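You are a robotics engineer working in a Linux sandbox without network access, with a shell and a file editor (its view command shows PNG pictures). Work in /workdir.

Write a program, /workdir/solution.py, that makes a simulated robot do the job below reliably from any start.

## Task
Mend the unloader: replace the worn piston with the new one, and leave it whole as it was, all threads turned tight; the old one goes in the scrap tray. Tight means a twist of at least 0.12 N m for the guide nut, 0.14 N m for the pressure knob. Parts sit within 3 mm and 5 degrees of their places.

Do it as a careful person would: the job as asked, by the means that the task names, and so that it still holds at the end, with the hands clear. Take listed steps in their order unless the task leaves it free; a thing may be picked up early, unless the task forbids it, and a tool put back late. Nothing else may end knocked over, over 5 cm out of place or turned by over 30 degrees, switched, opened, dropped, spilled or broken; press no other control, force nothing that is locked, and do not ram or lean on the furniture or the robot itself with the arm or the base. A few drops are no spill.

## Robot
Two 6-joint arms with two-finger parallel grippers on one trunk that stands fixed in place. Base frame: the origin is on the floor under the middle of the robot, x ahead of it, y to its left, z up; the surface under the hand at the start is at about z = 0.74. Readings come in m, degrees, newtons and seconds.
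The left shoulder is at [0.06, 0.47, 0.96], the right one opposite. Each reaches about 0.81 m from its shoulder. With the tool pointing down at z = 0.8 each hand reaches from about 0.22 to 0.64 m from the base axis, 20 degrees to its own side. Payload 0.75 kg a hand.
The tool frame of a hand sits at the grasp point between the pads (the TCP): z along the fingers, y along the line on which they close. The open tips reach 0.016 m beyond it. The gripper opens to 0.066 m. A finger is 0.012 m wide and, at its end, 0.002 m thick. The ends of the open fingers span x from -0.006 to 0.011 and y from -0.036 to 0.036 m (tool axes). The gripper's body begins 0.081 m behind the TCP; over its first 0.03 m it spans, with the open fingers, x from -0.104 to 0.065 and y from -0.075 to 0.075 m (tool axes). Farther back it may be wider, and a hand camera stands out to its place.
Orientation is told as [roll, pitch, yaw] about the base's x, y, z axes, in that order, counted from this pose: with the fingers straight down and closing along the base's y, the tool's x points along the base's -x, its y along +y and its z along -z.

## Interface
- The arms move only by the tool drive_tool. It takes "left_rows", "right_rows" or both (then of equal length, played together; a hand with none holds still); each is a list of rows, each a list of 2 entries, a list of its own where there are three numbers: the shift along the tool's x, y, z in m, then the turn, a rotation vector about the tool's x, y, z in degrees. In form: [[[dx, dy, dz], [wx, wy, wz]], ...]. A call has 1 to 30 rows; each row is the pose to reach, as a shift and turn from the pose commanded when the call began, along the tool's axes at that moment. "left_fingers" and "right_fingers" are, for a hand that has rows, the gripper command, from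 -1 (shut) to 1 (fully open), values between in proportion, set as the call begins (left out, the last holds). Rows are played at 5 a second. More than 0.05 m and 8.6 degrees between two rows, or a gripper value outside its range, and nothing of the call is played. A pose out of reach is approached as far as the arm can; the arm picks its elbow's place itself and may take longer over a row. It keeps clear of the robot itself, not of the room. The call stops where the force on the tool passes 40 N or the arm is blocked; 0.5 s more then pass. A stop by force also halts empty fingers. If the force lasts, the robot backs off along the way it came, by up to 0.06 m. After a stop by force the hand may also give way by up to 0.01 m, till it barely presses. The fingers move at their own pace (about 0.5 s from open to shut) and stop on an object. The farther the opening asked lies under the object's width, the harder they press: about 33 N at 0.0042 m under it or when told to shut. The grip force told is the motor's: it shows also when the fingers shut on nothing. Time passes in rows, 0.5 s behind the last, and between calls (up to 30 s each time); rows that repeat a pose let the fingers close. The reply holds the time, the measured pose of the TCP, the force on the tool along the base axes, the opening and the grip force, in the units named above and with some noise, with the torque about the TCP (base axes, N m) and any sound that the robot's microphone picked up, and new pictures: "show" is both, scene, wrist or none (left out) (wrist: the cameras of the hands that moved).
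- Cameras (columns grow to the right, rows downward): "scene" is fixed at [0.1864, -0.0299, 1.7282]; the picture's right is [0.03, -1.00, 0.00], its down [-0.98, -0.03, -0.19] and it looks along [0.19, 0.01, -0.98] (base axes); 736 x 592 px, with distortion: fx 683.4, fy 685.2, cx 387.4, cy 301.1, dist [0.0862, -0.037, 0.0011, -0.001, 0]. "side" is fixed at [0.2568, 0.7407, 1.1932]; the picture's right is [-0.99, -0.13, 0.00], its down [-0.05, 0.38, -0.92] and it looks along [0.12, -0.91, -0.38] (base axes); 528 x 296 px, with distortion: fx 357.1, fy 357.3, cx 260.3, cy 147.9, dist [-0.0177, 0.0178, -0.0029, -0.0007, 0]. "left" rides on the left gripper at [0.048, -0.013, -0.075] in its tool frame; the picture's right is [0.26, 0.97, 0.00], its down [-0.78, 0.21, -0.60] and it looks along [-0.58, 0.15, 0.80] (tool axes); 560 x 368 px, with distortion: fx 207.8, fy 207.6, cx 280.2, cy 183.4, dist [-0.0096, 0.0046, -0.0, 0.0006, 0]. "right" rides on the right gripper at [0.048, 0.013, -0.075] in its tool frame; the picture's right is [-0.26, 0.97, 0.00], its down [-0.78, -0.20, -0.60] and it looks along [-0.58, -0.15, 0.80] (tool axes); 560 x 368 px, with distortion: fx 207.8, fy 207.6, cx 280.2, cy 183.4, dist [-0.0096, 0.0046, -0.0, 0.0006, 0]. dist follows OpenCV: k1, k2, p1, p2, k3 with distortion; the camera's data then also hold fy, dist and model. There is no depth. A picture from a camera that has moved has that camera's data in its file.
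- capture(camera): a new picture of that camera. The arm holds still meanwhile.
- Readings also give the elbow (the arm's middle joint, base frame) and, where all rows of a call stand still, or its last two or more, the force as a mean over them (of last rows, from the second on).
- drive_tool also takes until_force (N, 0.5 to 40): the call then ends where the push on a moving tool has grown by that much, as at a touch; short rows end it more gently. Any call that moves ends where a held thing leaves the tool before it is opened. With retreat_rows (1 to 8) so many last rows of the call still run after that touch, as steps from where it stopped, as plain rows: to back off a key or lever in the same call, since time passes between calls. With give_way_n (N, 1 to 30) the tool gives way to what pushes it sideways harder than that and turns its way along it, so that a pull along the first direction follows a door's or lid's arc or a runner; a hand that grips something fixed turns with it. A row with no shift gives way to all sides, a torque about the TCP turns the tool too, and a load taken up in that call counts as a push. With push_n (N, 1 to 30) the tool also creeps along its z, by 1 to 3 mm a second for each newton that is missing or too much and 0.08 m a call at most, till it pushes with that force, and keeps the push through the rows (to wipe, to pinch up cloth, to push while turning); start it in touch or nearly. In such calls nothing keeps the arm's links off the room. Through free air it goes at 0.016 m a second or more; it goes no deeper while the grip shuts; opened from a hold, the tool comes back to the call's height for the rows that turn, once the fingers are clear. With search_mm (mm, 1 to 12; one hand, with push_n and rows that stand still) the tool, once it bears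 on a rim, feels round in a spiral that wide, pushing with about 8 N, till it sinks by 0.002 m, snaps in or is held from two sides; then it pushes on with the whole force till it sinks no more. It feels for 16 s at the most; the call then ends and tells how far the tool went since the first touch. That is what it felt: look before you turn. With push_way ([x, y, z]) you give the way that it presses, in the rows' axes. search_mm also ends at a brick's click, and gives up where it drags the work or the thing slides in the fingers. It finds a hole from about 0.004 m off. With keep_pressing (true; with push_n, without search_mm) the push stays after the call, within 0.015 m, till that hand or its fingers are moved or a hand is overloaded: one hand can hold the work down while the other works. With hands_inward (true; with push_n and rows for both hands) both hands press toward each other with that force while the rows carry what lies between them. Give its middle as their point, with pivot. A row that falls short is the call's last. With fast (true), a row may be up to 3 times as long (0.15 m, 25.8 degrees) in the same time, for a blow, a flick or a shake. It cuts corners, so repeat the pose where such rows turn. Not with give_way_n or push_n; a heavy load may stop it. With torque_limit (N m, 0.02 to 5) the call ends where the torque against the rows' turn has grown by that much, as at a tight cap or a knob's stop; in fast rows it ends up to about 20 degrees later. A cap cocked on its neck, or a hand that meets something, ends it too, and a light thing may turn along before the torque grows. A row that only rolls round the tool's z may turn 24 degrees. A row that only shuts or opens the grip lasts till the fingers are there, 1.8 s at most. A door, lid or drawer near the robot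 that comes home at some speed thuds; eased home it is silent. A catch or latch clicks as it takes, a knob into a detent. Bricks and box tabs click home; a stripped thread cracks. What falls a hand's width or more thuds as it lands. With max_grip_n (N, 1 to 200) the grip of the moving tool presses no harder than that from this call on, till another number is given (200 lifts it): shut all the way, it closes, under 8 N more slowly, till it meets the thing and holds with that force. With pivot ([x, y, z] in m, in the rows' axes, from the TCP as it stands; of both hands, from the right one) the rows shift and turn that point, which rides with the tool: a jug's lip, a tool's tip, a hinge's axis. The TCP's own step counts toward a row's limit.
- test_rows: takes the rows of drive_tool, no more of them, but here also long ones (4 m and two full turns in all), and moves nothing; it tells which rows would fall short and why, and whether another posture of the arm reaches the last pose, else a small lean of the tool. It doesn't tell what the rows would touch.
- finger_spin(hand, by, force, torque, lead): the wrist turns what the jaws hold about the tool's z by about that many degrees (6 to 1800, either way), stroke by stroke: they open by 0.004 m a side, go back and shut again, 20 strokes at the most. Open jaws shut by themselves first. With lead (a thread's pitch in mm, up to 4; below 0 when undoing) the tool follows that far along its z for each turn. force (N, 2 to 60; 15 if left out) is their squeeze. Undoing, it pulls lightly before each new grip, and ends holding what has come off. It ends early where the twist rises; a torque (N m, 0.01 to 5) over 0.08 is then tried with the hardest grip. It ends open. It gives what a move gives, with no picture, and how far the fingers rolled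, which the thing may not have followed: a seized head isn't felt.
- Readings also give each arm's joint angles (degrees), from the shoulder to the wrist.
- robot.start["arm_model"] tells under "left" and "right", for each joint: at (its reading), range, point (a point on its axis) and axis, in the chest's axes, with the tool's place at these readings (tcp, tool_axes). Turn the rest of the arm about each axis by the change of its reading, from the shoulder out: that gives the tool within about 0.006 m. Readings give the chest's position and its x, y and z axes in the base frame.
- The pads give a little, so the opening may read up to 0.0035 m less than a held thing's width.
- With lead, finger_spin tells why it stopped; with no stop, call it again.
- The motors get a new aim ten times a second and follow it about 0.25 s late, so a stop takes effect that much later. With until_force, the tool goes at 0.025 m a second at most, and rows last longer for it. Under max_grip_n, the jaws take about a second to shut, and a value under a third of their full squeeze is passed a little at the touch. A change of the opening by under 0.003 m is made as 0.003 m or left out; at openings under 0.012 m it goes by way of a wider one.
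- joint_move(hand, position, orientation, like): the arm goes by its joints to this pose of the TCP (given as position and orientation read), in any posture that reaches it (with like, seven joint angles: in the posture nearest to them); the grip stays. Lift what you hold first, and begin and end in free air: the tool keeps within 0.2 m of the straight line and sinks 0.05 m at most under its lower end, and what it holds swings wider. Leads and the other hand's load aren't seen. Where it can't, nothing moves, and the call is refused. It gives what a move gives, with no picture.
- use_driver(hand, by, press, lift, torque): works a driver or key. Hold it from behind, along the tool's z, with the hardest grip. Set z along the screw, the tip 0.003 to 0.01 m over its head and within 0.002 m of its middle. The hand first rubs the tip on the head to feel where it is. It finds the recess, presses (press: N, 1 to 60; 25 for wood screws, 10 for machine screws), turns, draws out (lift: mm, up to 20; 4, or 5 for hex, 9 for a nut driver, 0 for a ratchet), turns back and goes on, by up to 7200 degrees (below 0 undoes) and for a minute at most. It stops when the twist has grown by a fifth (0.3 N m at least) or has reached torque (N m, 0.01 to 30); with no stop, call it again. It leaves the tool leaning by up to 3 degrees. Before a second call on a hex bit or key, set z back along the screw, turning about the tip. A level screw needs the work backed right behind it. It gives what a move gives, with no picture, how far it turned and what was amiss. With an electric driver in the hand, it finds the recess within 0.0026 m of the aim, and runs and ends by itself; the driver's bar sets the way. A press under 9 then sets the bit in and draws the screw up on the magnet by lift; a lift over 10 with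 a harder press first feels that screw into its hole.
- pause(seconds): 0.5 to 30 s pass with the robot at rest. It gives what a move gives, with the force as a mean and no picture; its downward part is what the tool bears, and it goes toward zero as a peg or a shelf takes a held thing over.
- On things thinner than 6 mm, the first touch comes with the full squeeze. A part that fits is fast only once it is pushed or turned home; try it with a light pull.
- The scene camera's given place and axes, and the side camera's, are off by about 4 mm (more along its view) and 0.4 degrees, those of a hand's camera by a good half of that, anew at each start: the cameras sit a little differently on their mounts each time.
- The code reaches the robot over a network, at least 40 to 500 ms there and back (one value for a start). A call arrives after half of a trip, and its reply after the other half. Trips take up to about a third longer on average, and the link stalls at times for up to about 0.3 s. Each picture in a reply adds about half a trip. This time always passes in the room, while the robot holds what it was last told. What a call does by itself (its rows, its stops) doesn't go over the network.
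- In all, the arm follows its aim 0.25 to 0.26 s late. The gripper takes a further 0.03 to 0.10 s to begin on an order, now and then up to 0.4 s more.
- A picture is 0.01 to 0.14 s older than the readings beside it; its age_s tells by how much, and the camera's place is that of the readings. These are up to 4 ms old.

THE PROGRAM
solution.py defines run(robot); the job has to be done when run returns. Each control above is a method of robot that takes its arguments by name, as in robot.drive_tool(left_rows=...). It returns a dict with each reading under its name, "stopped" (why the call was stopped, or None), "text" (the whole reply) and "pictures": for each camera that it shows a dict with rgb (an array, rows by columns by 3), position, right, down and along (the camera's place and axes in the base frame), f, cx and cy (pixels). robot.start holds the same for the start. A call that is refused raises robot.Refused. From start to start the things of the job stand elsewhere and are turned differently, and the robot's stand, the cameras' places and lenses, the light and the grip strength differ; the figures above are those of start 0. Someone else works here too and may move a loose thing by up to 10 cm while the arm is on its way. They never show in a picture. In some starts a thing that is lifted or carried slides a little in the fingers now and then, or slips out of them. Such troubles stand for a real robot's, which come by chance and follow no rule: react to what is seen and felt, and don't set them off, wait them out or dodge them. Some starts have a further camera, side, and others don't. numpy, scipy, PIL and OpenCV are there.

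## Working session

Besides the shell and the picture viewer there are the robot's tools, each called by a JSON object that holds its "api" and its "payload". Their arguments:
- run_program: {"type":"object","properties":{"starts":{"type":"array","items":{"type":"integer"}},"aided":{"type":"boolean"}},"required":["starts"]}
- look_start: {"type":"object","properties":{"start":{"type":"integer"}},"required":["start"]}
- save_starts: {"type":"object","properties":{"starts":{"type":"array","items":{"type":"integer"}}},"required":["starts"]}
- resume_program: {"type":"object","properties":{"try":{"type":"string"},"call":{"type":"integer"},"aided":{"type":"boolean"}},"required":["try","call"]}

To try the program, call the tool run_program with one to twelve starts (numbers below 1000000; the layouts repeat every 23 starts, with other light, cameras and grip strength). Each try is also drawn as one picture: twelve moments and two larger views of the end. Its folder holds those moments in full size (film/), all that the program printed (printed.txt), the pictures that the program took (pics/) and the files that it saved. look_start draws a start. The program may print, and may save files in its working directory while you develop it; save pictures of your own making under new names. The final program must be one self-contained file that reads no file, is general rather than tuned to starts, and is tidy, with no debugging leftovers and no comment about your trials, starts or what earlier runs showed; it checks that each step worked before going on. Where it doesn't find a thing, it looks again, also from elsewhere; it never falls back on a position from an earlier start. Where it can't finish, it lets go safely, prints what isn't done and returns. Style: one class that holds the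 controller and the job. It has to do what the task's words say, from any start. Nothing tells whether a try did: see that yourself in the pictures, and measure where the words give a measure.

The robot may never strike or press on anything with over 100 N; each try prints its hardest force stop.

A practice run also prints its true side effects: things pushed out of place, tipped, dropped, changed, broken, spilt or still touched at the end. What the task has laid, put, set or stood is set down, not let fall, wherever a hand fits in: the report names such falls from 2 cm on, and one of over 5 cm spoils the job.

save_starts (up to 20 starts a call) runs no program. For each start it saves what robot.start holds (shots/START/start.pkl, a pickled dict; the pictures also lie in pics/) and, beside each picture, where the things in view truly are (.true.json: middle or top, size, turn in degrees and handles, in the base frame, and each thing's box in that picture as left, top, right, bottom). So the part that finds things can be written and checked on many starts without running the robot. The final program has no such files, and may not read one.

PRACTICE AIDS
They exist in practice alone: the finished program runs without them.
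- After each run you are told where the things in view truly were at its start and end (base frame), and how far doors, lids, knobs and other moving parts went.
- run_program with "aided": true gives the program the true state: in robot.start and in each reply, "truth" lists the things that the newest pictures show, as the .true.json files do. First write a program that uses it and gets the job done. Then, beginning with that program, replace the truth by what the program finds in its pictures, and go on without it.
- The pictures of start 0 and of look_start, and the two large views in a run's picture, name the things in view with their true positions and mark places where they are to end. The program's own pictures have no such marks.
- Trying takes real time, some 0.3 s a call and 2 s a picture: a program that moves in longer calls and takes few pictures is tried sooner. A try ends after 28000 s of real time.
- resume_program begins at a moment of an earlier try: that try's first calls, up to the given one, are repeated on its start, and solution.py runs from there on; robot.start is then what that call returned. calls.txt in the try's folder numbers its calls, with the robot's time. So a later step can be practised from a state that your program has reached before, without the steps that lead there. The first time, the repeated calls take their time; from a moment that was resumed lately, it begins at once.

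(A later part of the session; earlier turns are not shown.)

```bash
cd /workdir && ls && wc -l main.py && sed -n 1,420p main.py
```

```text
__pycache__
core.py
dev.py
dev_solution.py
dl.sh
e1.py
e2.py
e3.py
e4.py
e5.py
e6.py
e7.py
e8.py
ed.py
kin.py
lab.py
lg.sh
main.py
main_v1.py
main_v2.py
mklab.sh
pics
probe.py
runs
shots
solution.py
start0
t1.py
t10.py
t11.py
t12.py
t13.py
t14.py
t15.py
t16.py
t17.py
t18.py
t19.py
t2.py
t20.py
t21.py
t22.py
t23.py
t24.py
t25.py
t26.py
t27.py
t3.py
t4.py
t5.py
t6.py
t7.py
t8.py
t9.py
tools.py
trial.py
trk.py
v
views.pkl
views2.pkl
1424 main.py
"""Mends the unloader: strips it, scraps the worn piston, fits the new one and builds it up again."""
from functools import lru_cache
from itertools import product
from types import SimpleNamespace as Record

import cv2
import numpy as np
from scipy.ndimage import gaussian_filter1d, map_coordinates
from scipy.spatial import ConvexHull
from scipy.spatial.transform import Rotation

inv, norm = np.linalg.inv, np.linalg.norm
MM, DEG = 0.001, np.pi / 180
HANDS = ("left", "right")
TABLE = 0.74
UP = np.array([0.0, 0.0, 1.0])
DOWN = np.diag([-1.0, 1.0, -1.0])


# ---------------------------------------------------------------- poses (4 x 4 matrices)

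def spin(vector):
    return cv2.Rodrigues(np.asarray(vector, float))[0]


def frame(place=(0, 0, 0), axes=np.eye(3)):
    pose = np.eye(4)
    pose[:3, :3], pose[:3, 3] = axes, place
    return pose


def nudge(x):
    return frame(x[:3], spin(x[3:6]))


def upright(place, yaw=0.0):
    return frame(place, spin(UP * yaw))


def pointing(place, yaw, lean=0.0):
    """A tool pose with the fingers down, their tips leaning towards the heading yaw."""
    return frame(place, spin(UP * yaw) @ spin([0, -lean, 0]) @ DOWN)


def heading(pose):
    return np.arctan2(-pose[0, 1], pose[1, 1])


def carry(pose, points):
    return np.asarray(points) @ pose[:3, :3].T + pose[:3, 3]


def gap(goal, pose):
    """The shift and the turn, along the base's axes, that lead from pose to goal."""
    turn = Rotation.from_matrix(goal[:3, :3] @ pose[:3, :3].T).as_rotvec()
    return np.r_[goal[:3, 3] - pose[:3, 3], turn]


def shifted(pose, step):
    return frame(pose[:3, 3] + step[:3], pose[:3, :3] if len(step) == 3 else spin(step[3:]) @ pose[:3, :3])


def at_height(pose, z):
    return shifted(pose, UP * (z - pose[2, 3]))


def squared(axes):
    u, _, v = np.linalg.svd(np.array(axes, float).T)
    return u @ v


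def wrapped(angle, period=2 * np.pi):
    return (angle + period / 2) % period - period / 2


def line(start, goal, pace):
    """Poses from start to goal, a row each, with a half step at either end."""
    way = gap(goal, start)
    count = max(norm(way[:3]) / pace, norm(way[3:]) / (7 * DEG))
    if count <= 1:
        return [goal]
    count = int(np.ceil(count))
    return [shifted(start, way * part / count) for part in np.r_[0.5, np.ones(count - 1), 0.5].cumsum()]


# ---------------------------------------------------------------- shapes (lists of convex solids, sizes in mm)

def solid(corners, tone, edged=True):
    """A convex body. Its tone names the picture channel in which its outline is sought."""
    corners = np.asarray(corners, float)
    hull = ConvexHull(corners)
    planes, face = np.unique(np.round(hull.equations, 7) + 0.0, axis=0, return_inverse=True)
    edges = [(tri[k - 1], tri[k - 2], face[i], face[near[k]])
             for i, (tri, near) in enumerate(zip(hull.simplices, hull.neighbors))
             for k in range(3) if near[k] > i and face[i] != face[near[k]]]
    return Record(corners=corners, planes=planes, edges=np.array(edges), tone=tone, edged=edged)


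def block(xs, ys, zs, tone, edged=True):
    return solid([[x * MM, y * MM, z * MM] for x in xs for y in ys for z in zs], tone, edged)


def lathe(profile, tone, edged=True, sides=24, pose=np.eye(4)):
    a = np.arange(sides) * 2 * np.pi / sides
    rings = [np.c_[r * np.cos(a), r * np.sin(a), np.full(sides, z)] for r, z in profile]
    return solid(carry(pose, np.concatenate(rings) * MM), tone, edged)


def placed(solids, pose, edged=True):
    out = []
    for s in solids:
        normals = s.planes[:, :3] @ pose[:3, :3].T
        planes = np.c_[normals, s.planes[:, 3] - normals @ pose[:3, 3]]
        out.append(Record(corners=carry(pose, s.corners), planes=planes, edges=s.edges, tone=s.tone,
                          edged=s.edged and edged))
    return out


def finger_solids(opening, tone, margin=0.0, length=20):
    """The two fingers in the tool frame, from their tips to length behind the TCP."""
    out = []
    for side in (1, -1):
        rings = []
        for z in (16.3 + margin, -length):
            t = (16.3 - z) / 36.3
            xs = (8.7 + 7.3 * t + margin, -1.1 - 12.7 * t - margin)
            ys = (3.4 * t - margin, 1.8 + 15.7 * t + margin)
            rings += [[x * MM, side * (opening / 2 + y * MM) - 0.5 * MM, z * MM] for x in xs for y in ys]
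        out.append(solid(rings, tone, margin == 0))
    return out


@lru_cache
def hand_points(opening):
    """Points on the underside of the fingers, their rail and the brackets before and behind it (tool frame)."""
    fingers = [[x, side * (opening / 2 / MM + y), 16 - t] for t in range(0, 73, 8) for side in (1, -1)
               for x in np.linspace(-1 - 0.38 * t, 9 + 0.28 * t, 5) for y in np.linspace(0, 2 + 0.35 * t, 3)]
    rail = [[x, y, -73] for x in (-22, -7, 7, 22) for y in range(-75, 76, 15)]
    brackets = [[x, y, z] for x, z in ((65, -80), (57, -69), (42, -76), (-104, -100), (-88, -95), (-72, -100),
                                       (-56, -105), (-40, -105)) for y in range(-28, 29, 14)]
    return np.array(fingers + rail + brackets) * MM


PORTS = frame((0, 0, 26 * MM), spin([np.pi / 2, 0, 0]))
VALVE = [block((-52, 52), (-65, 65), (0, 8), "dark"),
         block((19.5, 32.8), (-29.8, 29.8), (8, 33.7), "blue"),
         block((-32.8, -19.5), (-29.8, 29.8), (8, 33.7), "blue"),
         block((-19.4, 19.4), (-22.2, 22.2), (8, 39.3), "brass"),
         lathe([(12.4, -33.3), (12.4, 33.3)], "brass", True, 6, PORTS),
         lathe([(7.5, -47.4), (7.5, 47.4)], "brass", True, 16, PORTS),
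         lathe([(20, 30), (20, 51)], "brass", False),
         lathe([(15, 50), (15, 66)], "brass", False),
         block((-39, 39), (-8, 8), (13, 29), "light", False)]
VALVE += [lathe([(7.2, 8), (7.2, 13.9)], "light", True, 12, frame((x * MM, y * MM, 0)))
          for x in (-40.8, 40.8) for y in (-53.8, 53.8)]
TRAY = [block((-60, 60), (-75, 75), (0, 4), "brass")]
TRAY += [block(xs, (-75, 75), (0, 26), "brass") for xs in ((-60, -56), (56, 60))]
TRAY += [block((-60, 60), ys, (0, 26), "brass") for ys in ((-75, -71), (71, 75))]
TRAY_FLOOR = 4 * MM
KNOB = [lathe([(19.9, 0), (19.9, 26)], "red", sides=32),
        lathe([(20.6, 26), (20.6, 61.7), (16.3, 66)], "red", sides=32)]
SPRING = [lathe([(9.2, 2.1), (10.2, 3.6), (10.2, 29.1), (9.2, 30.6)], "blue")]
NUT = [lathe([(8.5, 0), (8.5, 4)], "brass"),
       lathe([(13.8, 4), (13.8, 15.5), (12, 17)], "brass", True, 6, upright((0, 0, 0), 30 * DEG)),
       lathe([(5.2, -0.1), (5.2, 0.1)], "tip"), lathe([(5.2, 16.9), (5.2, 17.1)], "tip")]
NEW_PISTON = [lathe([(8.2, 0), (8.2, 17.4)], "steel", False), lathe([(8.7, 3.8), (8.7, 14.2)], "green"),
              lathe([(8.4, 17.5), (5, 20.5)], "light"), lathe([(5, 20.5), (5, 62.8), (4, 64)], "steel")]
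WORN_PISTON = [lathe([(8.5, 0), (8.5, 17.5), (5, 20.5)], "rust"), lathe([(5, 20.5), (5, 62.8), (4, 64)], "rust")]


def make_part(name, shape, tone, width, pad, seat, loose=None, run=0, squeeze=200, flats=False):
    """width: opening when held; pad: height of the grip over the foot; seat, loose: height of the foot over
    the table when fitted, and when lying on its thread; run: degrees of thread."""
    corners = np.concatenate([s.corners for s in shape])
    return Record(name=name, shape=shape, tone=tone, width=width * MM, pad=pad * MM, seat=seat * MM,
                  loose=(loose or seat) * MM, run=run * DEG, squeeze=squeeze, flats=flats, corners=corners,
                  radius=norm(corners[:, :2], axis=1).max(), height=corners[:, 2].max(),
                  place="valve", pose=None, turned=run * DEG, missed=0)


def girth(part, level):
    """The width of the part where fingers meet it at that level over its foot."""
    met = [s.corners for s in part.shape if s.corners[:, 2].min() - 5 * MM < level < s.corners[:, 2].max() + 5 * MM]
    return 2 * norm(np.concatenate(met)[:, :2], axis=1).max()


def on_end(pose):
    return abs(pose[2, 2]) > 0.7


def standing(pose):
    return pose[2, 2] > 0.7


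def middle(part, pose):
    return carry(pose, UP * part.height / 2)


def resting(part, axes, spot):
    """The part at rest on spot, on an end or on its side, whichever is nearest to axes."""
    level = axes[:, 2] * (UP if on_end(axes) else 1 - UP)
    level /= norm(level)
    centre = spot + UP * (part.height / 2 if on_end(axes) else part.radius)
    return frame(centre - level * part.height / 2, spin(np.cross(axes[:, 2], level)) @ axes)


def attitudes(part, spot):
    """The ways in which the part may rest on spot, in groups: standing, lying, and upside down."""
    def turned(yaws, tilt, roll=0):
        return [resting(part, spin(UP * yaw * DEG) @ spin([0, tilt * DEG, 0]) @ spin(UP * roll * DEG), spot)
                for yaw in yaws]

    yaws = (0, 20, 40) if part.flats else (0,)
    groups = [turned(yaws, 0), turned(range(0, 360, 15), 90, 30)]
    return groups + [turned(yaws, 180)] * bool(part.run)


# ---------------------------------------------------------------- pictures

EDGE_BIAS = {"dark": -0.45, "blue": -0.5, "brass": -0.1, "red": 0.1, "light": -1.05}


def make_view(picture):
    """A picture with its camera, balanced to the grey of the table and split into tones."""
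    rgb = picture["rgb"].astype(np.float32)
    light = rgb.mean(2)
    plain = (light > 50) & (light < 240) & (np.ptp(rgb, axis=2) < 0.3 * light)
    if not plain.any():
        plain = light > 0
    colour = rgb / np.median(rgb[plain] / light[plain][:, None], 0) / np.median(light[plain])
    r, g, b = np.moveaxis(colour, 2, 0)
    grey = colour.mean(2)
    tones = {"dark": -grey, "tip": -grey, "light": grey, "steel": grey, "blue": 2 * (b - r), "brass": 1.5 * (g - b),
             "red": 1.5 * (r - 2 * g + b).clip(0), "green": 4 * np.minimum(g - r, g - b).clip(0) / (grey + 0.3),
             "rust": 1.5 * (r - g) / (grey + 0.2) - 0.5 * grey}
    lens = np.array([[picture["f"], 0, picture["cx"]], [0, picture.get("fy", picture["f"]), picture["cy"]], [0, 0, 1]])
    pose = frame(picture["position"], squared([picture["right"], picture["down"], picture["along"]]))
    return Record(pose=pose, lens=lens, dist=np.array(picture.get("dist", [0] * 5), float), rgb=picture["rgb"],
                  colour=colour, tones=tones, cover=[])


def project(view, points):
    """Pixels of points that are given in the camera's frame."""
    x, y = (points[:, :2] / np.maximum(points[:, 2:], 1e-4)).T
    k1, k2, p1, p2, k3 = view.dist
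    q = x * x + y * y
    held = np.minimum(q, (np.hypot(*view.rgb.shape[:2]) * 0.6 / view.lens[0, 0]) ** 2)
    s = 1 + held * (k1 + held * (k2 + held * k3))
    bent = np.c_[x * s + 2 * p1 * x * y + p2 * (q + 2 * x * x), y * s + p1 * (q + 2 * y * y) + 2 * p2 * x * y]
    return bent * np.diag(view.lens)[:2] + view.lens[:2, 2]


def rays(view, pixels):
    flat = cv2.undistortPoints(np.asarray(pixels, float).reshape(-1, 1, 2), view.lens, view.dist)[:, 0]
    return np.c_[flat, np.ones(len(flat))]


def sighted(view, points, z):
    """Where the lines of sight through points meet the level z."""
    eye = view.pose[:3, 3]
    return eye + (points - eye) * ((z - eye[2]) / np.minimum(points[..., 2:] - eye[2], -1e-3))


def first_hit(solids, ways):
    nearest, which = np.full(len(ways), np.inf), np.full(len(ways), -1)
    for i, s in enumerate(solids):
        slope = ways @ s.planes[:, :3].T
        slope[np.abs(slope) < 1e-12] = 1e-12
        reach = -s.planes[:, 3] / slope
        enter, leave = np.where(slope < 0, reach, 0).max(1), np.where(slope > 0, reach, np.inf).min(1)
        hit = (enter < leave) & (enter < nearest)
        nearest[hit], which[hit] = enter[hit], i
    return which


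def outline(view, solids, spacing=2.0):
    """Points on the visible outlines of solids (camera frame), with their pixels and outward normals."""
    parts = [np.zeros((0, 8))]
    for i, s in enumerate(solids):
        if not s.edged or s.corners[:, 2].min() < 0.005:
            continue
        front = s.planes[:, 3] > 0
        rim = s.edges[front[s.edges[:, 2]] != front[s.edges[:, 3]]]
        a, b = s.corners[rim[:, 0]], s.corners[rim[:, 1]]
        length = norm(project(view, a) - project(view, b), axis=1).clip(1e-6, 900)
        reach = np.cumsum(length)
        stops = np.arange(spacing / 2, length.sum(), spacing)
        k = np.searchsorted(reach, stops).clip(0, len(reach) - 1)
        points = b[k] + (a[k] - b[k]) * ((reach[k] - stops) / length[k])[:, None]
        pixels = project(view, points)
        normal = (project(view, points + 1e-3 * (b[k] - a[k])) - pixels)[:, ::-1] * [1, -1]
        normal /= norm(normal, axis=1)[:, None] + 1e-15
        normal *= np.sign(np.sum(normal * (pixels - project(view, s.corners.mean(0)[None])), 1))[:, None]
        parts.append(np.c_[np.full(len(k), i), points, pixels, normal])
    found = np.concatenate(parts)
    found = found[((found[:, 4:6] > 3) & (found[:, 4:6] < np.array(view.rgb.shape[1::-1]) - 4)).all(1)]
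    tones = np.array([s.tone for s in solids] + ["table"])
    own = tones[found[:, 0].astype(int)]
    if len(found):
        inside, outside = (first_hit(solids, rays(view, found[:, 4:6] + d * found[:, 6:8])) for d in (-1.5, 2.0))
        clear = ((inside == found[:, 0]) & (tones[outside] != own) & (tones[outside] != "finger")
                 & ((own != "dark") | (outside < 0)))
        found, own = found[clear], own[clear]
    return Record(points=found[:, 1:4], pixels=found[:, 4:6], normals=found[:, 6:8], tones=own)


def seek_edges(view, rim, reach):
    """For each outline point: how far along its normal the picture's edge lies, and how sure that is."""
    steps = np.arange(-reach - 2, reach + 2.01, 0.5)
    track = rim.pixels[:, None] + steps[None, :, None] * rim.normals[:, None]
    profile = np.zeros(track.shape[:2])
    for tone in set(rim.tones):
        own = rim.tones == tone
        profile[own] = map_coordinates(view.tones[tone], [track[own][..., 1], track[own][..., 0]], order=1,
                                       mode="nearest")
    fall = -2 * gaussian_filter1d(profile, 1.4, axis=1, order=1, mode="nearest")
    fall = np.where((rim.tones == "steel")[:, None], np.abs(fall), fall)
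    inner = fall[:, 4:-4]
    peak = (inner >= fall[:, 3:-5]) & (inner >= fall[:, 5:-3])
    worth = (np.minimum(inner, 0.08) + 0.2 * inner) * np.exp(-0.5 * (steps[4:-4] / reach) ** 2)
    k = np.where(peak, worth, -1).argmax(1) + 4
    row = np.arange(len(k))
    a, b, c = fall[row, k - 1], fall[row, k], fall[row, k + 1]
    offset = steps[k] + np.clip(0.25 * (a - c) / np.minimum(a - 2 * b + c, -1e-9), -0.5, 0.5)
    bias = np.array([EDGE_BIAS.get(tone, 0.0) for tone in rim.tones])
    return offset - bias, peak[row, k - 4] * np.clip((b - 0.015) / 0.05, 0, 1)


def fit(view, shape, pose, spread, reaches=(6, 4, 2.5, 2), start=np.zeros(6)):
    """Nudges pose, by about spread at the most, till the outline of shape lies on the picture's edges."""
    prior, x = np.diag(1 / np.square(spread)), np.array(start, float)
    before = inv(view.pose) @ pose
    for reach in reaches:
        rim = outline(view, placed(shape, before @ nudge(x)) + view.cover)
        if len(rim.points) < 5:
            return Record(pose=pose, x=x, count=0, share=0.0, information=prior)
        offset, trust = seek_edges(view, rim, reach)
        points = carry(inv(before @ nudge(x)), rim.points)

        def misses(x):
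            return np.sum((project(view, carry(before @ nudge(x), points)) - rim.pixels) * rim.normals, 1) - offset

        for _ in range(4):
            miss = misses(x)
            slope = np.stack([(misses(x + 1e-6 * e) - miss) / 1e-6 for e in np.eye(6)], 1)
            weight = trust / (1 + (3 * miss / reach) ** 2) ** 2
            information = slope.T @ (slope * weight[:, None]) + prior
            x = x - np.linalg.solve(information, slope.T @ (weight * miss) + prior @ x)
    good = (np.abs(misses(x)) < 1) & (trust > 0.3)
    return Record(pose=pose @ nudge(x), x=x, count=int(good.sum()), share=good.mean(), information=information,
                  points=points, good=good)


def best_guesses(view, shape, poses, motions, count):
    """The most promising of the poses that the motions (camera frame) make of the given ones."""
    height, width = view.rgb.shape[:2]
    slopes, scores = {}, np.zeros((len(poses), len(motions)))
    for score, pose in zip(scores, poses):
        rim = outline(view, placed(shape, inv(view.pose) @ pose) + view.cover, 3.0)
        for tone in set(rim.tones):
            if tone not in slopes:
                slopes[tone] = np.gradient(cv2.GaussianBlur(view.tones[tone], (0, 0), 1.8))
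            own, (down, across) = rim.tones == tone, slopes[tone]
            points = np.einsum("kij,nj->kni", motions[:, :3, :3], rim.points[own]) + motions[:, None, :3, 3]
            u, v = project(view, points.reshape(-1, 3)).round().astype(int).T.reshape(2, len(motions), -1)
            x, y = u.clip(0, width - 1), v.clip(0, height - 1)
            fall = -(across[y, x] * rim.normals[own, 0] + down[y, x] * rim.normals[own, 1])
            fall /= np.hypot(across[y, x], down[y, x]) + 0.02
            score += (fall * (fall if tone == "steel" else np.abs(fall)) * (x == u) * (y == v)).sum(1)
    where = project(view, motions[:, :3, :3] @ carry(inv(view.pose), poses[0][:3, 3]) + motions[:, :3, 3])
    best = []
    for _ in range(count):
        i, k = np.unravel_index(scores.argmax(), scores.shape)
        best.append(view.pose @ motions[k] @ inv(view.pose) @ poses[i])
        scores[i, norm(where - where[k], axis=1) < 5] = -np.inf
    return best


def match(view, shape, poses, span):
    """Finds shape, which rests about as at one of poses, within span of there."""
    grid = np.linspace(-span, span, 25)
    slides = np.array([frame(view.pose[:3, :3].T @ [a, b, 0]) for a in grid for b in grid])
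    slack = 1e-5 if on_end(poses[0]) else 0.09
    spread = [0.01, 0.01, slack * 0.03, slack, slack, 0.2 if len(poses) > 1 else 1e-5]
    fits = []
    for guess in best_guesses(view, shape, poses, slides, 3):
        level = upright(guess[:3, 3])
        found = fit(view, placed(shape, inv(level) @ guess), level, spread)
        found.pose = found.pose @ inv(level) @ guess
        fits.append(found)
    return max(fits, key=merit)


def merit(found):
    return found.count * found.share


# ---------------------------------------------------------------- maps of the table

CELL, CORNER, CELLS = 2 * MM, np.array([0.1, -0.6]), (350, 600)
GRID = np.dstack([np.indices(CELLS).transpose(1, 2, 0) * CELL + CORNER, np.full(CELLS, TABLE)])


def cells(points):
    return np.round((np.asarray(points)[..., :2] - CORNER) / CELL).astype(np.int32)


def read_map(chart, points):
    row, column = np.moveaxis(cells(points).clip(0, np.array(CELLS) - 1), -1, 0)
    return chart[row, column]


def disc(radius):
    size = 2 * round(radius / CELL) + 1
    return cv2.getStructuringElement(cv2.MORPH_ELLIPSE, (size, size))


def grown(mask, radius):
    return cv2.dilate(mask.astype(np.uint8), disc(radius)) > 0
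```

```bash
cd /workdir && sed -n 420,900p main.py
```

```text
def depth(mask):
    """How far each cell lies inside of mask."""
    return cv2.distanceTransform(mask.astype(np.uint8), cv2.DIST_L2, 5) * CELL


def distances(point):
    return norm(GRID[..., :2] - point[:2], axis=2)


def overhead(view, image, height=0.0):
    """image as a map of what lies at that height over the table."""
    pixels = project(view, carry(inv(view.pose), (GRID + UP * height).reshape(-1, 3)))
    return cv2.remap(image, pixels.reshape(*CELLS, 2).astype(np.float32), None, cv2.INTER_LINEAR)


def relief(solids):
    heights = np.zeros(CELLS, np.float32)
    for s in sorted(solids, key=lambda s: s.corners[:, 2].max()):
        cv2.fillConvexPoly(heights, cv2.convexHull(cells(s.corners)[:, ::-1].copy()), s.corners[:, 2].max() - TABLE)
    return heights


def hidden(view, solids):
    """The cells that solids hide from view."""
    mask = np.zeros(CELLS, np.uint8)
    for s in solids:
        cv2.fillConvexPoly(mask, cv2.convexHull(cells(sighted(view, s.corners, TABLE))[:, ::-1].copy()), 1)
    return mask > 0


def regions(mask, least=0.0):
    """The connected parts of mask that cover at least that area, largest first."""
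    count, labels, stats, _ = cv2.connectedComponentsWithStats(mask.astype(np.uint8), connectivity=4)
    areas = stats[:, cv2.CC_STAT_AREA] * CELL ** 2
    return [labels == k for k in sorted(range(1, count), key=lambda k: -areas[k]) if areas[k] >= least]


def bare_table(view, valve):
    """The plain surface that surrounds the valve."""
    colour = np.log(overhead(view, cv2.GaussianBlur(view.colour, (0, 0), 0.8)) + 0.15)
    edges = cv2.morphologyEx(colour, cv2.MORPH_GRADIENT, disc(CELL)).max(2) > 0.1
    edges = cv2.morphologyEx(edges.astype(np.uint8), cv2.MORPH_CLOSE, disc(2 * CELL)) > 0
    around = np.abs(distances(valve[:3, 3]) - 0.11) < 0.03
    return max(regions(~edges, 0.003) or [~edges], key=lambda region: (region & around).sum())


def find_valve(view):
    """Tries the whole unloader on each red patch; the leaflet's drawings of it don't fit."""
    shape = VALVE + placed(KNOB, frame(UP * 52 * MM))
    fits = []
    for patch in regions(overhead(view, view.tones["red"], 0.1) > 0.5, 6e-4)[:6]:
        fits.append(match(view, shape, [upright(GRID[patch].mean(0), yaw * DEG) for yaw in range(-90, 90, 6)], 0.018))
    found = max(fits, key=merit, default=None)
    return found.pose if found and found.share > 0.55 and found.count > 80 else None


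def find_tray(view):
    yellow = overhead(view, view.tones["brass"], 0.018) > 0.45
    filled = ~regions(~yellow)[0]
    for patch in regions(grown(depth(filled) > 20 * MM, 20 * MM), 0.006):
        centre, size, angle = cv2.minAreaRect(GRID[patch][:, :2].astype(np.float32) / MM)
        if norm(np.sort(size) - [120, 150]) < 25:
            return upright([*np.multiply(centre, MM), TABLE], (angle + 90 * (size[0] > size[1])) * DEG)
    return None


def blurred(chart, radius):
    return cv2.GaussianBlur(chart.astype(np.float32), (0, 0), radius / CELL)


def peaks(chart, least, count=3, apart=0.035):
    spots = []
    while len(spots) < count and chart.max() > least:
        spots.append(GRID.reshape(-1, 3)[chart.argmax()])
        chart = np.where(distances(spots[-1]) < apart, least, chart)
    return spots


def piston_spots(view, strange):
    """Where the new piston may stand, best first: bright at both ends, unexplained, with little else around."""
    def bright(level):
        chart = cv2.morphologyEx(overhead(view, view.tones["light"], level), cv2.MORPH_TOPHAT, disc(26 * MM))
        return chart * read_map(strange, sighted(view, GRID + UP * level, TABLE))

    body = bright(20 * MM)
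    chart = np.sqrt(blurred(body, 4.3 * MM) * blurred(bright(64 * MM), 2.5 * MM)) - 1.5 * blurred(body, 16 * MM)
    return peaks(chart * read_map(blurred(~strange, 25 * MM) ** 3, sighted(view, GRID + UP * 20 * MM, TABLE)), 0.002)


def fresh_spots(view, first, part, known):
    """Spots in the part's colour that have appeared since the view first, and are none of the known solids."""
    changed = cv2.GaussianBlur(np.abs(view.colour - first.colour).max(2), (0, 0), 1) > 0.12
    chart = overhead(view, view.tones[part.tone].clip(0, 0.5) * changed, part.radius)
    chart *= read_map(~grown(hidden(view, known), 4 * MM), sighted(view, GRID + UP * part.radius, TABLE))
    return peaks(blurred(chart, 5 * MM) * np.exp(-distances(part.pose[:3, 3]) / 0.3), 0.02)


# ---------------------------------------------------------------- an arm and its errors

JOINTS = [0, 1, 3, 4, 5, 6]
# Spread of the errors: six joint zeros, the camera's mount, the arm's base, and the sag of three joints.
ERROR_SPREAD = np.r_[[0.8 * DEG] * 3, [2.5 * DEG] * 3, [2.5 * MM] * 3, [0.25 * DEG] * 3,
                     [10 * MM] * 2, 3 * MM, [0.3 * DEG] * 2, 1 * DEG, [0.4 * DEG] * 3]


def make_arm(start, hand):
    """The arm's model. Its last joint counts about the tool's z, in whichever way it is read."""
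    model = start["arm_model"][hand]
    chest = frame(start["chest position"], squared(start["chest axes"]))
    signs = np.r_[np.ones(5), np.sign(np.dot(model["axis"][6], model["tool_axes"][2]))]
    axes = np.array(model["axis"])[JOINTS] @ chest[:3, :3].T * signs[:, None]
    return Record(signs=signs, zero=np.radians(model["at"])[JOINTS] * signs,
                  limits=np.sort(np.radians(model["range"])[JOINTS] * signs[:, None]),
                  points=carry(chest, model["point"])[JOINTS], axes=axes / norm(axes, axis=1)[:, None],
                  tool=chest @ frame(model["tcp"], squared(model["tool_axes"])), error=np.zeros(len(ERROR_SPREAD)),
                  aim=None, doubt=1.0, mount=None, fingers=None, sightings=[], ranges={})


def chain(arm, angles):
    """The tool's pose as the motors tell it, and its Jacobian."""
    pose, points, axes = np.eye(4), [], []
    for point, axis, turn in zip(arm.points, arm.axes, angles - arm.zero):
        points.append(carry(pose, point))
        axes.append(pose[:3, :3] @ axis)
        rotation = spin(axis * turn)
        pose = pose @ frame(point - rotation @ point, rotation)
    pose = pose @ arm.tool
    axes = np.array(axes)
    return pose, np.r_[np.cross(axes, pose[:3, 3] - points).T, axes.T]


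def true_chain(arm, angles, error=None):
    """The same with the arm's errors taken in."""
    error = arm.error if error is None else error
    lever = chain(arm, angles)[1][2]
    bent = angles + error[:6]
    bent[[1, 2, 4]] += error[18:21] * lever[[1, 2, 4]] / [0.55, 0.3, 0.2]
    pose, slope = chain(arm, bent)
    base = frame(arm.points[1]) @ nudge(error[12:18]) @ frame(-arm.points[1])
    return base @ pose, slope


def solve(arm, goal, angles, kinematics=true_chain):
    """The joint angles near the given ones that reach goal, and whether they do. The elbow stays bent."""
    low, high = arm.limits[:, 0] + np.array([3, 3, 12, 3, 3, 3]) * DEG, arm.limits[:, 1] - 3 * DEG
    for _ in range(30):
        pose, slope = kinematics(arm, angles)
        miss = gap(goal, pose)
        if np.abs(miss).max() < 2e-6:
            break
        step = np.linalg.solve(slope.T @ slope + 1e-6 * np.eye(6), slope.T @ miss)
        angles = np.clip(angles + step / max(1, np.abs(step).max() / 0.3), low, high)
    return angles, np.abs(miss).max() < 1e-4


def reaches(arm, goal):
    """Whether the arm gets there without being stretched out or having its wrist in line."""
    wrist = carry(goal @ inv(arm.tool), arm.points[4])
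    if norm(wrist - arm.points[1]) > norm(arm.points[2] - arm.points[1]) + norm(arm.points[4] - arm.points[2]):
        return False
    angles, reached = solve(arm, goal, arm.zero)
    return reached and angles[2] > 28 * DEG and angles[4] > 20 * DEG


def bearing(arm, point):
    way = point[:2] - arm.points[1][:2]
    return np.arctan2(way[1], way[0])


def friction_band(arm, angles):
    """How far each joint's aim may lie below and above the joint before it follows."""
    lever = abs(chain(arm, angles)[1][2, 1])
    return np.array([[-0.15, -0.15 - 1.7 * lever, -0.35, -0.2, -0.2, -0.2],
                     [0.15, 0.1 + 0.9 * lever, 0.35, 0.2, 0.2, 0.2]]) * DEG


def camera_pose(arm, angles, error=None):
    error = arm.error if error is None else error
    return true_chain(arm, angles, error)[0] @ nudge(error[6:12]) @ arm.mount


def whitener(found, shift, turn):
    return inv(np.linalg.cholesky(inv(found.information) + np.diag(np.square([shift] * 3 + [turn] * 3))))


def recalibrate(arm, valve):
    """Fits the arm's errors to what its camera has seen of the fingers and of the valve."""
    def misses(error):
        out = [error / ERROR_SPREAD, arm.fingers[1] @ (error[6:12] - arm.fingers[0])]
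        for angles, seen, weight in arm.sightings:
            miss = weight @ gap(inv(seen) @ inv(camera_pose(arm, angles, error)) @ valve, np.eye(4))
            out.append(miss / (1 + miss @ miss / 30) ** 0.25)
        return np.concatenate(out)

    for _ in range(4):
        miss = misses(arm.error)
        slope = np.stack([(misses(arm.error + 1e-3 * e) - miss) / 1e-3 for e in np.diag(ERROR_SPREAD)], 1)
        arm.error = arm.error - ERROR_SPREAD * np.linalg.lstsq(slope, miss, rcond=None)[0]


# ---------------------------------------------------------------- the job

PAD = 8 * MM            # the pads grip this far beyond the TCP
SPARE = 17 * MM         # the fingers open this much wider than a part
HOVER = TABLE + 0.142   # the TCP is this high when a part clears the valve
WRIST = 165 * DEG       # a stroke runs between minus and plus this wrist angle
TIGHT = 0.31            # twist to be read on a thread: twice what is asked, as the reading includes friction
# From easy to tight: the share of their mapped height that unknown things are given, the gap kept beside things
# and over them, and how much wider than a part the fingers open.
LEEWAYS = [Record(share=share, beside=beside * MM, over=over * MM, spare=spare * MM)
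           for share, beside, over, spare in ((1, 4, 9, 15), (1, 4, 2, 15), (0.3, 2, 2, 9), (0.2, 0, 0, 5))]
LEANS = np.array([0, 10, 20, 30]) * DEG
CANTS = np.array([0, 15, -15, 30, -30]) * DEG
TURNS = np.array([0, 20, -20, 40, -40, 60, -60, 80, -80, 100, -100]) * DEG
FORTH, BACK = 48 * DEG, -42 * DEG   # leaning from one of these to the other tips a part by a quarter turn
# Views of the valve for calibration: turn from the arm's bearing, distance back, height, lean.
VANTAGES = [(0, 60, 180, 0), (45, 50, 160, 5), (-45, 50, 160, 5), (0, 80, 125, 10), (0, 0, 150, 0),
            (70, 60, 150, 10), (-70, 60, 150, 10), (0, 60, 140, 20), (20, 20, 145, 0)]
PROBES = [np.zeros(3)] + [spin(UP * turn * DEG) @ [radius * MM, 0, 0]
                          for radius, first in ((2, 0), (3.6, 30)) for turn in first + np.r_[0, 180, 60, 240, 120, 300]]


def grasp_pose(part, yaw, lean=0.0, cant=0.0, level=None):
    """The tool's pose for taking the part at that level over its foot. It may be canted about the part's axis."""
    point = carry(part.pose, UP * (level or part.pad))
    return shifted(pointing(point, yaw, lean), np.r_[0, 0, 0, part.pose[:3, 2] * cant]) @ frame(-UP * PAD)


def headings(part, arm):
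    """Sets of headings for the tool at which the fingers meet the part's sides, the better set first."""
    axis, ahead = part.pose[:3, 2], bearing(arm, part.pose[:3, 3])
    if not on_end(part.pose):
        return [np.arctan2(axis[1], axis[0]) + np.array([0, np.pi])]
    flats = ahead + wrapped(heading(part.pose) - ahead, 60 * DEG) + np.array([0, 60, -60]) * DEG
    return [flats] * part.flats + [ahead + TURNS]


def keeping_ways(part, arm):
    """Grasps that carry the part as it rests, the better ones first. The last take a lying part by its ends."""
    sides, lying = headings(part, arm), not on_end(part.pose)
    levels = np.array([0.6, 0.15, 0.85] if lying else [part.pad / part.height, 0.85]) * part.height
    for level, cant, yaws, lean in product(levels, CANTS if lying else [0], sides, LEANS):
        yield Record(level=level, girth=girth(part, level), cant=cant, yaws=yaws, lean=lean, later=lean)
    for lean in LEANS if lying and part.height < 0.05 else []:
        yield Record(level=part.height / 2, girth=part.height, cant=0, yaws=sides[0] + np.pi / 2, lean=lean, later=lean)


def tipping_ways(part, arm):
    """Grasps that tip the part by a quarter turn towards standing."""
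    yaws, level = headings(part, arm)[0], 0.6 * part.height
    for end, lean, later in () if standing(part.pose) else ((0, BACK, FORTH), (1, FORTH, BACK)):
        yield Record(level=level, girth=girth(part, level), cant=0, yaws=yaws if on_end(part.pose) else [yaws[end]],
                     lean=lean, later=later)


def off_table(tool, opening):
    return shifted(tool, UP * max(0, TABLE - MM - carry(tool, hand_points(opening))[:, 2].min()))


def gripped(tool, pose):
    """How a part at pose sits in the tool's frame once the fingers have squared and centred it."""
    hold = inv(tool) @ pose
    if abs(hold[1, 2]) > 0.7:
        return hold
    across, axis = np.array([0, 1, 0]), hold[:3, 2] * [1, 0, 1]
    return frame(hold[:3, 3] * [1, 0, 1], squared([np.cross(across, axis), across, axis]))


def room(pose, points, heights):
    """The least height of points, which ride on pose, over what is under them."""
    points = carry(pose, points)
    return (points[:, 2] - TABLE - read_map(heights, points)).min()


class Mender:
    """The controller and the job. A LookupError is a trouble to recover from, a RuntimeError ends the job."""

    def __init__(self, robot):
        self.robot, self.now = robot, robot.start
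        self.knob = make_part("pressure knob", KNOB, "red", width=39.5, pad=15, seat=52, loose=58, run=1450)
        self.spring = make_part("spring", SPRING, "blue", width=20, pad=13, seat=79, squeeze=15)
        self.nut = make_part("guide nut", NUT, "brass", width=23.3, pad=15, seat=62, loose=65, run=1080, flats=True)
        self.worn = make_part("worn piston", WORN_PISTON, "rust", width=8.7, pad=38, seat=40)
        self.new = make_part("new piston", NEW_PISTON, "green", width=8.7, pad=38, seat=40)
        self.new.place = "lost"
        self.parts = [self.knob, self.spring, self.nut, self.worn, self.new]
        self.arms = {hand: make_arm(robot.start, hand) for hand in HANDS}
        self.hand = self.worker = self.valve = self.tray = None
        self.held = self.taken = self.hold = self.grip = None
        self.dangle = 0.0
        self.first = self.scene = self.bare = self.strange = None
        self.ground = np.zeros(CELLS, np.float32)

    # ------------------------------------------------------------ the steps

    def mend(self):
        steps = [("find the things", self.prepare)]
        for part in (self.knob, self.spring, self.nut):
            steps.append((f"take off the {part.name}", lambda part=part: self.take_off(part)))
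        steps.append(("scrap the worn piston", lambda: self.bring(self.worn, "tray")))
        for part in (self.new, self.nut, self.spring, self.knob):
            steps.append((f"fit the {part.name}", lambda part=part: self.fit_part(part)))
        steps.append(("check the result", self.inspect))
        try:
            while steps:
                self.persist(steps[0][1])
                steps.pop(0)
            print("The unloader is mended.")
        except (RuntimeError, self.robot.Refused) as reason:
            print(f"Stopped: {reason}. Not done: {', '.join(name for name, _ in steps)}.")
            self.let_go()

    def persist(self, step):
        """Does the step. After a trouble it looks at the table anew and takes the step up again."""
        for attempt in range(8):
            try:
                if attempt:
                    self.withdraw()
                    self.survey()
                return step()
            except LookupError as trouble:
                print(f"Trouble: {trouble}.")
        raise RuntimeError("the troubles do not end")

    def prepare(self):
        for self.hand in HANDS:
            if self.arm.mount is None:
                self.find_fingers(make_view(self.robot.start["pictures"][self.hand]))
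        for self.hand in HANDS:
            self.park()
        self.survey()
        self.worker = self.nearest_hand(self.valve[:3, 3])
        self.search(self.new)

    def take_off(self, part):
        if part.run and part.turned > 0:
            self.unscrew(part, part.turned + 100 * DEG)
        self.bring(part, "table")

    def fit_part(self, part):
        for _ in range(3):
            if not part.turned:
                self.bring(part, "valve")
            if not part.run or self.screw_on(part) and part.turned > 0.7 * part.run:
                return
            print(f"The {part.name} did not run down its thread; it comes off again.")
            self.take_off(part)
        raise RuntimeError(f"the {part.name} does not take its thread")

    def inspect(self):
        self.survey()
        if not self.tray_is_filled():
            self.worn.place = "lost"
            self.bring(self.worn, "tray")
            self.park()

    def withdraw(self):
        if self.held:
            self.lift()
        elif self.now[self.hand + "_grip_force"] > 3:
            self.set_fingers(self.opening() + SPARE)

    def let_go(self):
        """Sets down what is held and takes the hand away."""
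        try:
            if self.held:
                self.persist(lambda: self.held and self.bring(self.held, "table"))
            self.set_fingers(0.066)
            self.park()
        except (RuntimeError, LookupError, self.robot.Refused) as reason:
            print(f"The hand is not clear: {reason}.")

    # ------------------------------------------------------------ threads

    def unscrew(self, part, angle):
        self.approach_thread(part)
        while angle > 0:
            self.regrip(part, WRIST)
            turned = -self.roll(-WRIST - self.angles()[5])
            self.follow_thread(part, -turned)
            angle -= max(turned, 60 * DEG)
        self.unwind(part)

    def screw_on(self, part):
        """Runs the part down its thread. Returns whether it ended tight."""
        self.approach_thread(part)
        tight = False
        for _ in range(int(part.run / (1.7 * WRIST)) + 4):
            self.regrip(part, -WRIST)
            self.follow_thread(part, self.roll(WRIST - self.angles()[5], torque_limit=0.08))
            tight = bool(self.now["stopped"]) and self.tighten(part)
            if tight:
                break
        self.unwind(part)
        return tight

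    def tighten(self, part):
        if self.angles()[5] > WRIST - 45 * DEG:
            self.regrip(part, 0)
        self.set_fingers(0, 200)
        for _ in range(16):
            self.roll(2.5 * DEG)
            if self.twist() > TIGHT:
                self.send([self.arm.aim] * 3)
                if self.twist() > TIGHT - 0.04:
                    return True
        return False

    def twist(self):
        return self.now[self.hand + "_wrist_torque"][2]

    def approach_thread(self, part):
        self.use(self.worker)
        yaw = bearing(self.arm, self.valve[:3, 3])
        yaw += wrapped(heading(part.pose) - yaw, 60 * DEG) * part.flats
        self.travel(grasp_pose(part, yaw), part.width + SPARE)

    def follow_thread(self, part, turned):
        part.turned = np.clip(part.turned + turned, 0, part.run)
        z = part.loose - (part.loose - part.seat) * part.turned / part.run
        part.pose = upright(self.valve[:3, 3] + UP * z, heading(self.pose()))

    def unwind(self, part, wrist=0.0):
        """Lets the part go and rolls the wrist to about that angle, from flat to flat."""
        self.set_fingers(part.width + SPARE)
        way = wrist - self.angles()[5]
        self.roll(np.trunc(way / (60 * DEG) + 0.08 * np.sign(way)) * 60 * DEG if part.flats else way)

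    def regrip(self, part, wrist):
        self.unwind(part, wrist)
        for _ in range(5):
            self.settle(grasp_pose(part, heading(self.pose())), 0.9 * MM)
            self.set_fingers(0, 20)
            excess = self.opening() - part.width
            if abs(excess) < 2.2 * MM:
                return
            self.set_fingers(part.width + SPARE)
            if 0 < excess < 4.8 * MM:
                self.roll(-np.sign(self.angles()[5]) * 20 * DEG)
            else:
                part.pose[2, 3] += np.sign(excess) * 3 * MM
        raise RuntimeError(f"the fingers get no proper grip on the {part.name}")

    # ------------------------------------------------------------ carrying

    def bring(self, part, place):
        """Takes the part to the valve, the tray or a free spot on the table, in as many moves as it needs."""
        seen = False
        for _ in range(24):
            if part.place == "lost":
                self.search(part)
            if part.place == "tray":
                return
            move = self.plan(part, "table" if self.held and place == "valve" else place)
            seen = seen and move.hand == self.hand and self.is_over(move.grasp)
            self.use(move.hand)
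            if part.place == "table" and not seen:
                self.travel(self.hover(part, move), move.opening)
                self.locate(part)
                seen = True
                continue
            if not self.held:
                self.pick(part, move)
                if self.has_slid():
                    continue
            self.put(part, move)
            seen = False
            if part.place == place and standing(part.pose):
                return
        raise RuntimeError(f"the {part.name} did not get to the {place}")

    def hover(self, part, move):
        top = carry(part.pose, part.corners)[:, 2].max()
        return self.cleared(at_height(move.grasp, max(top + 0.03, move.grasp[2, 3] + 0.02)), move.opening)

    def cleared(self, pose, opening):
        """The pose, raised as far as the hand needs to be clear of all things."""
        return shifted(pose, UP * max(0.012 - room(pose, hand_points(opening), self.heights()), 0))
```

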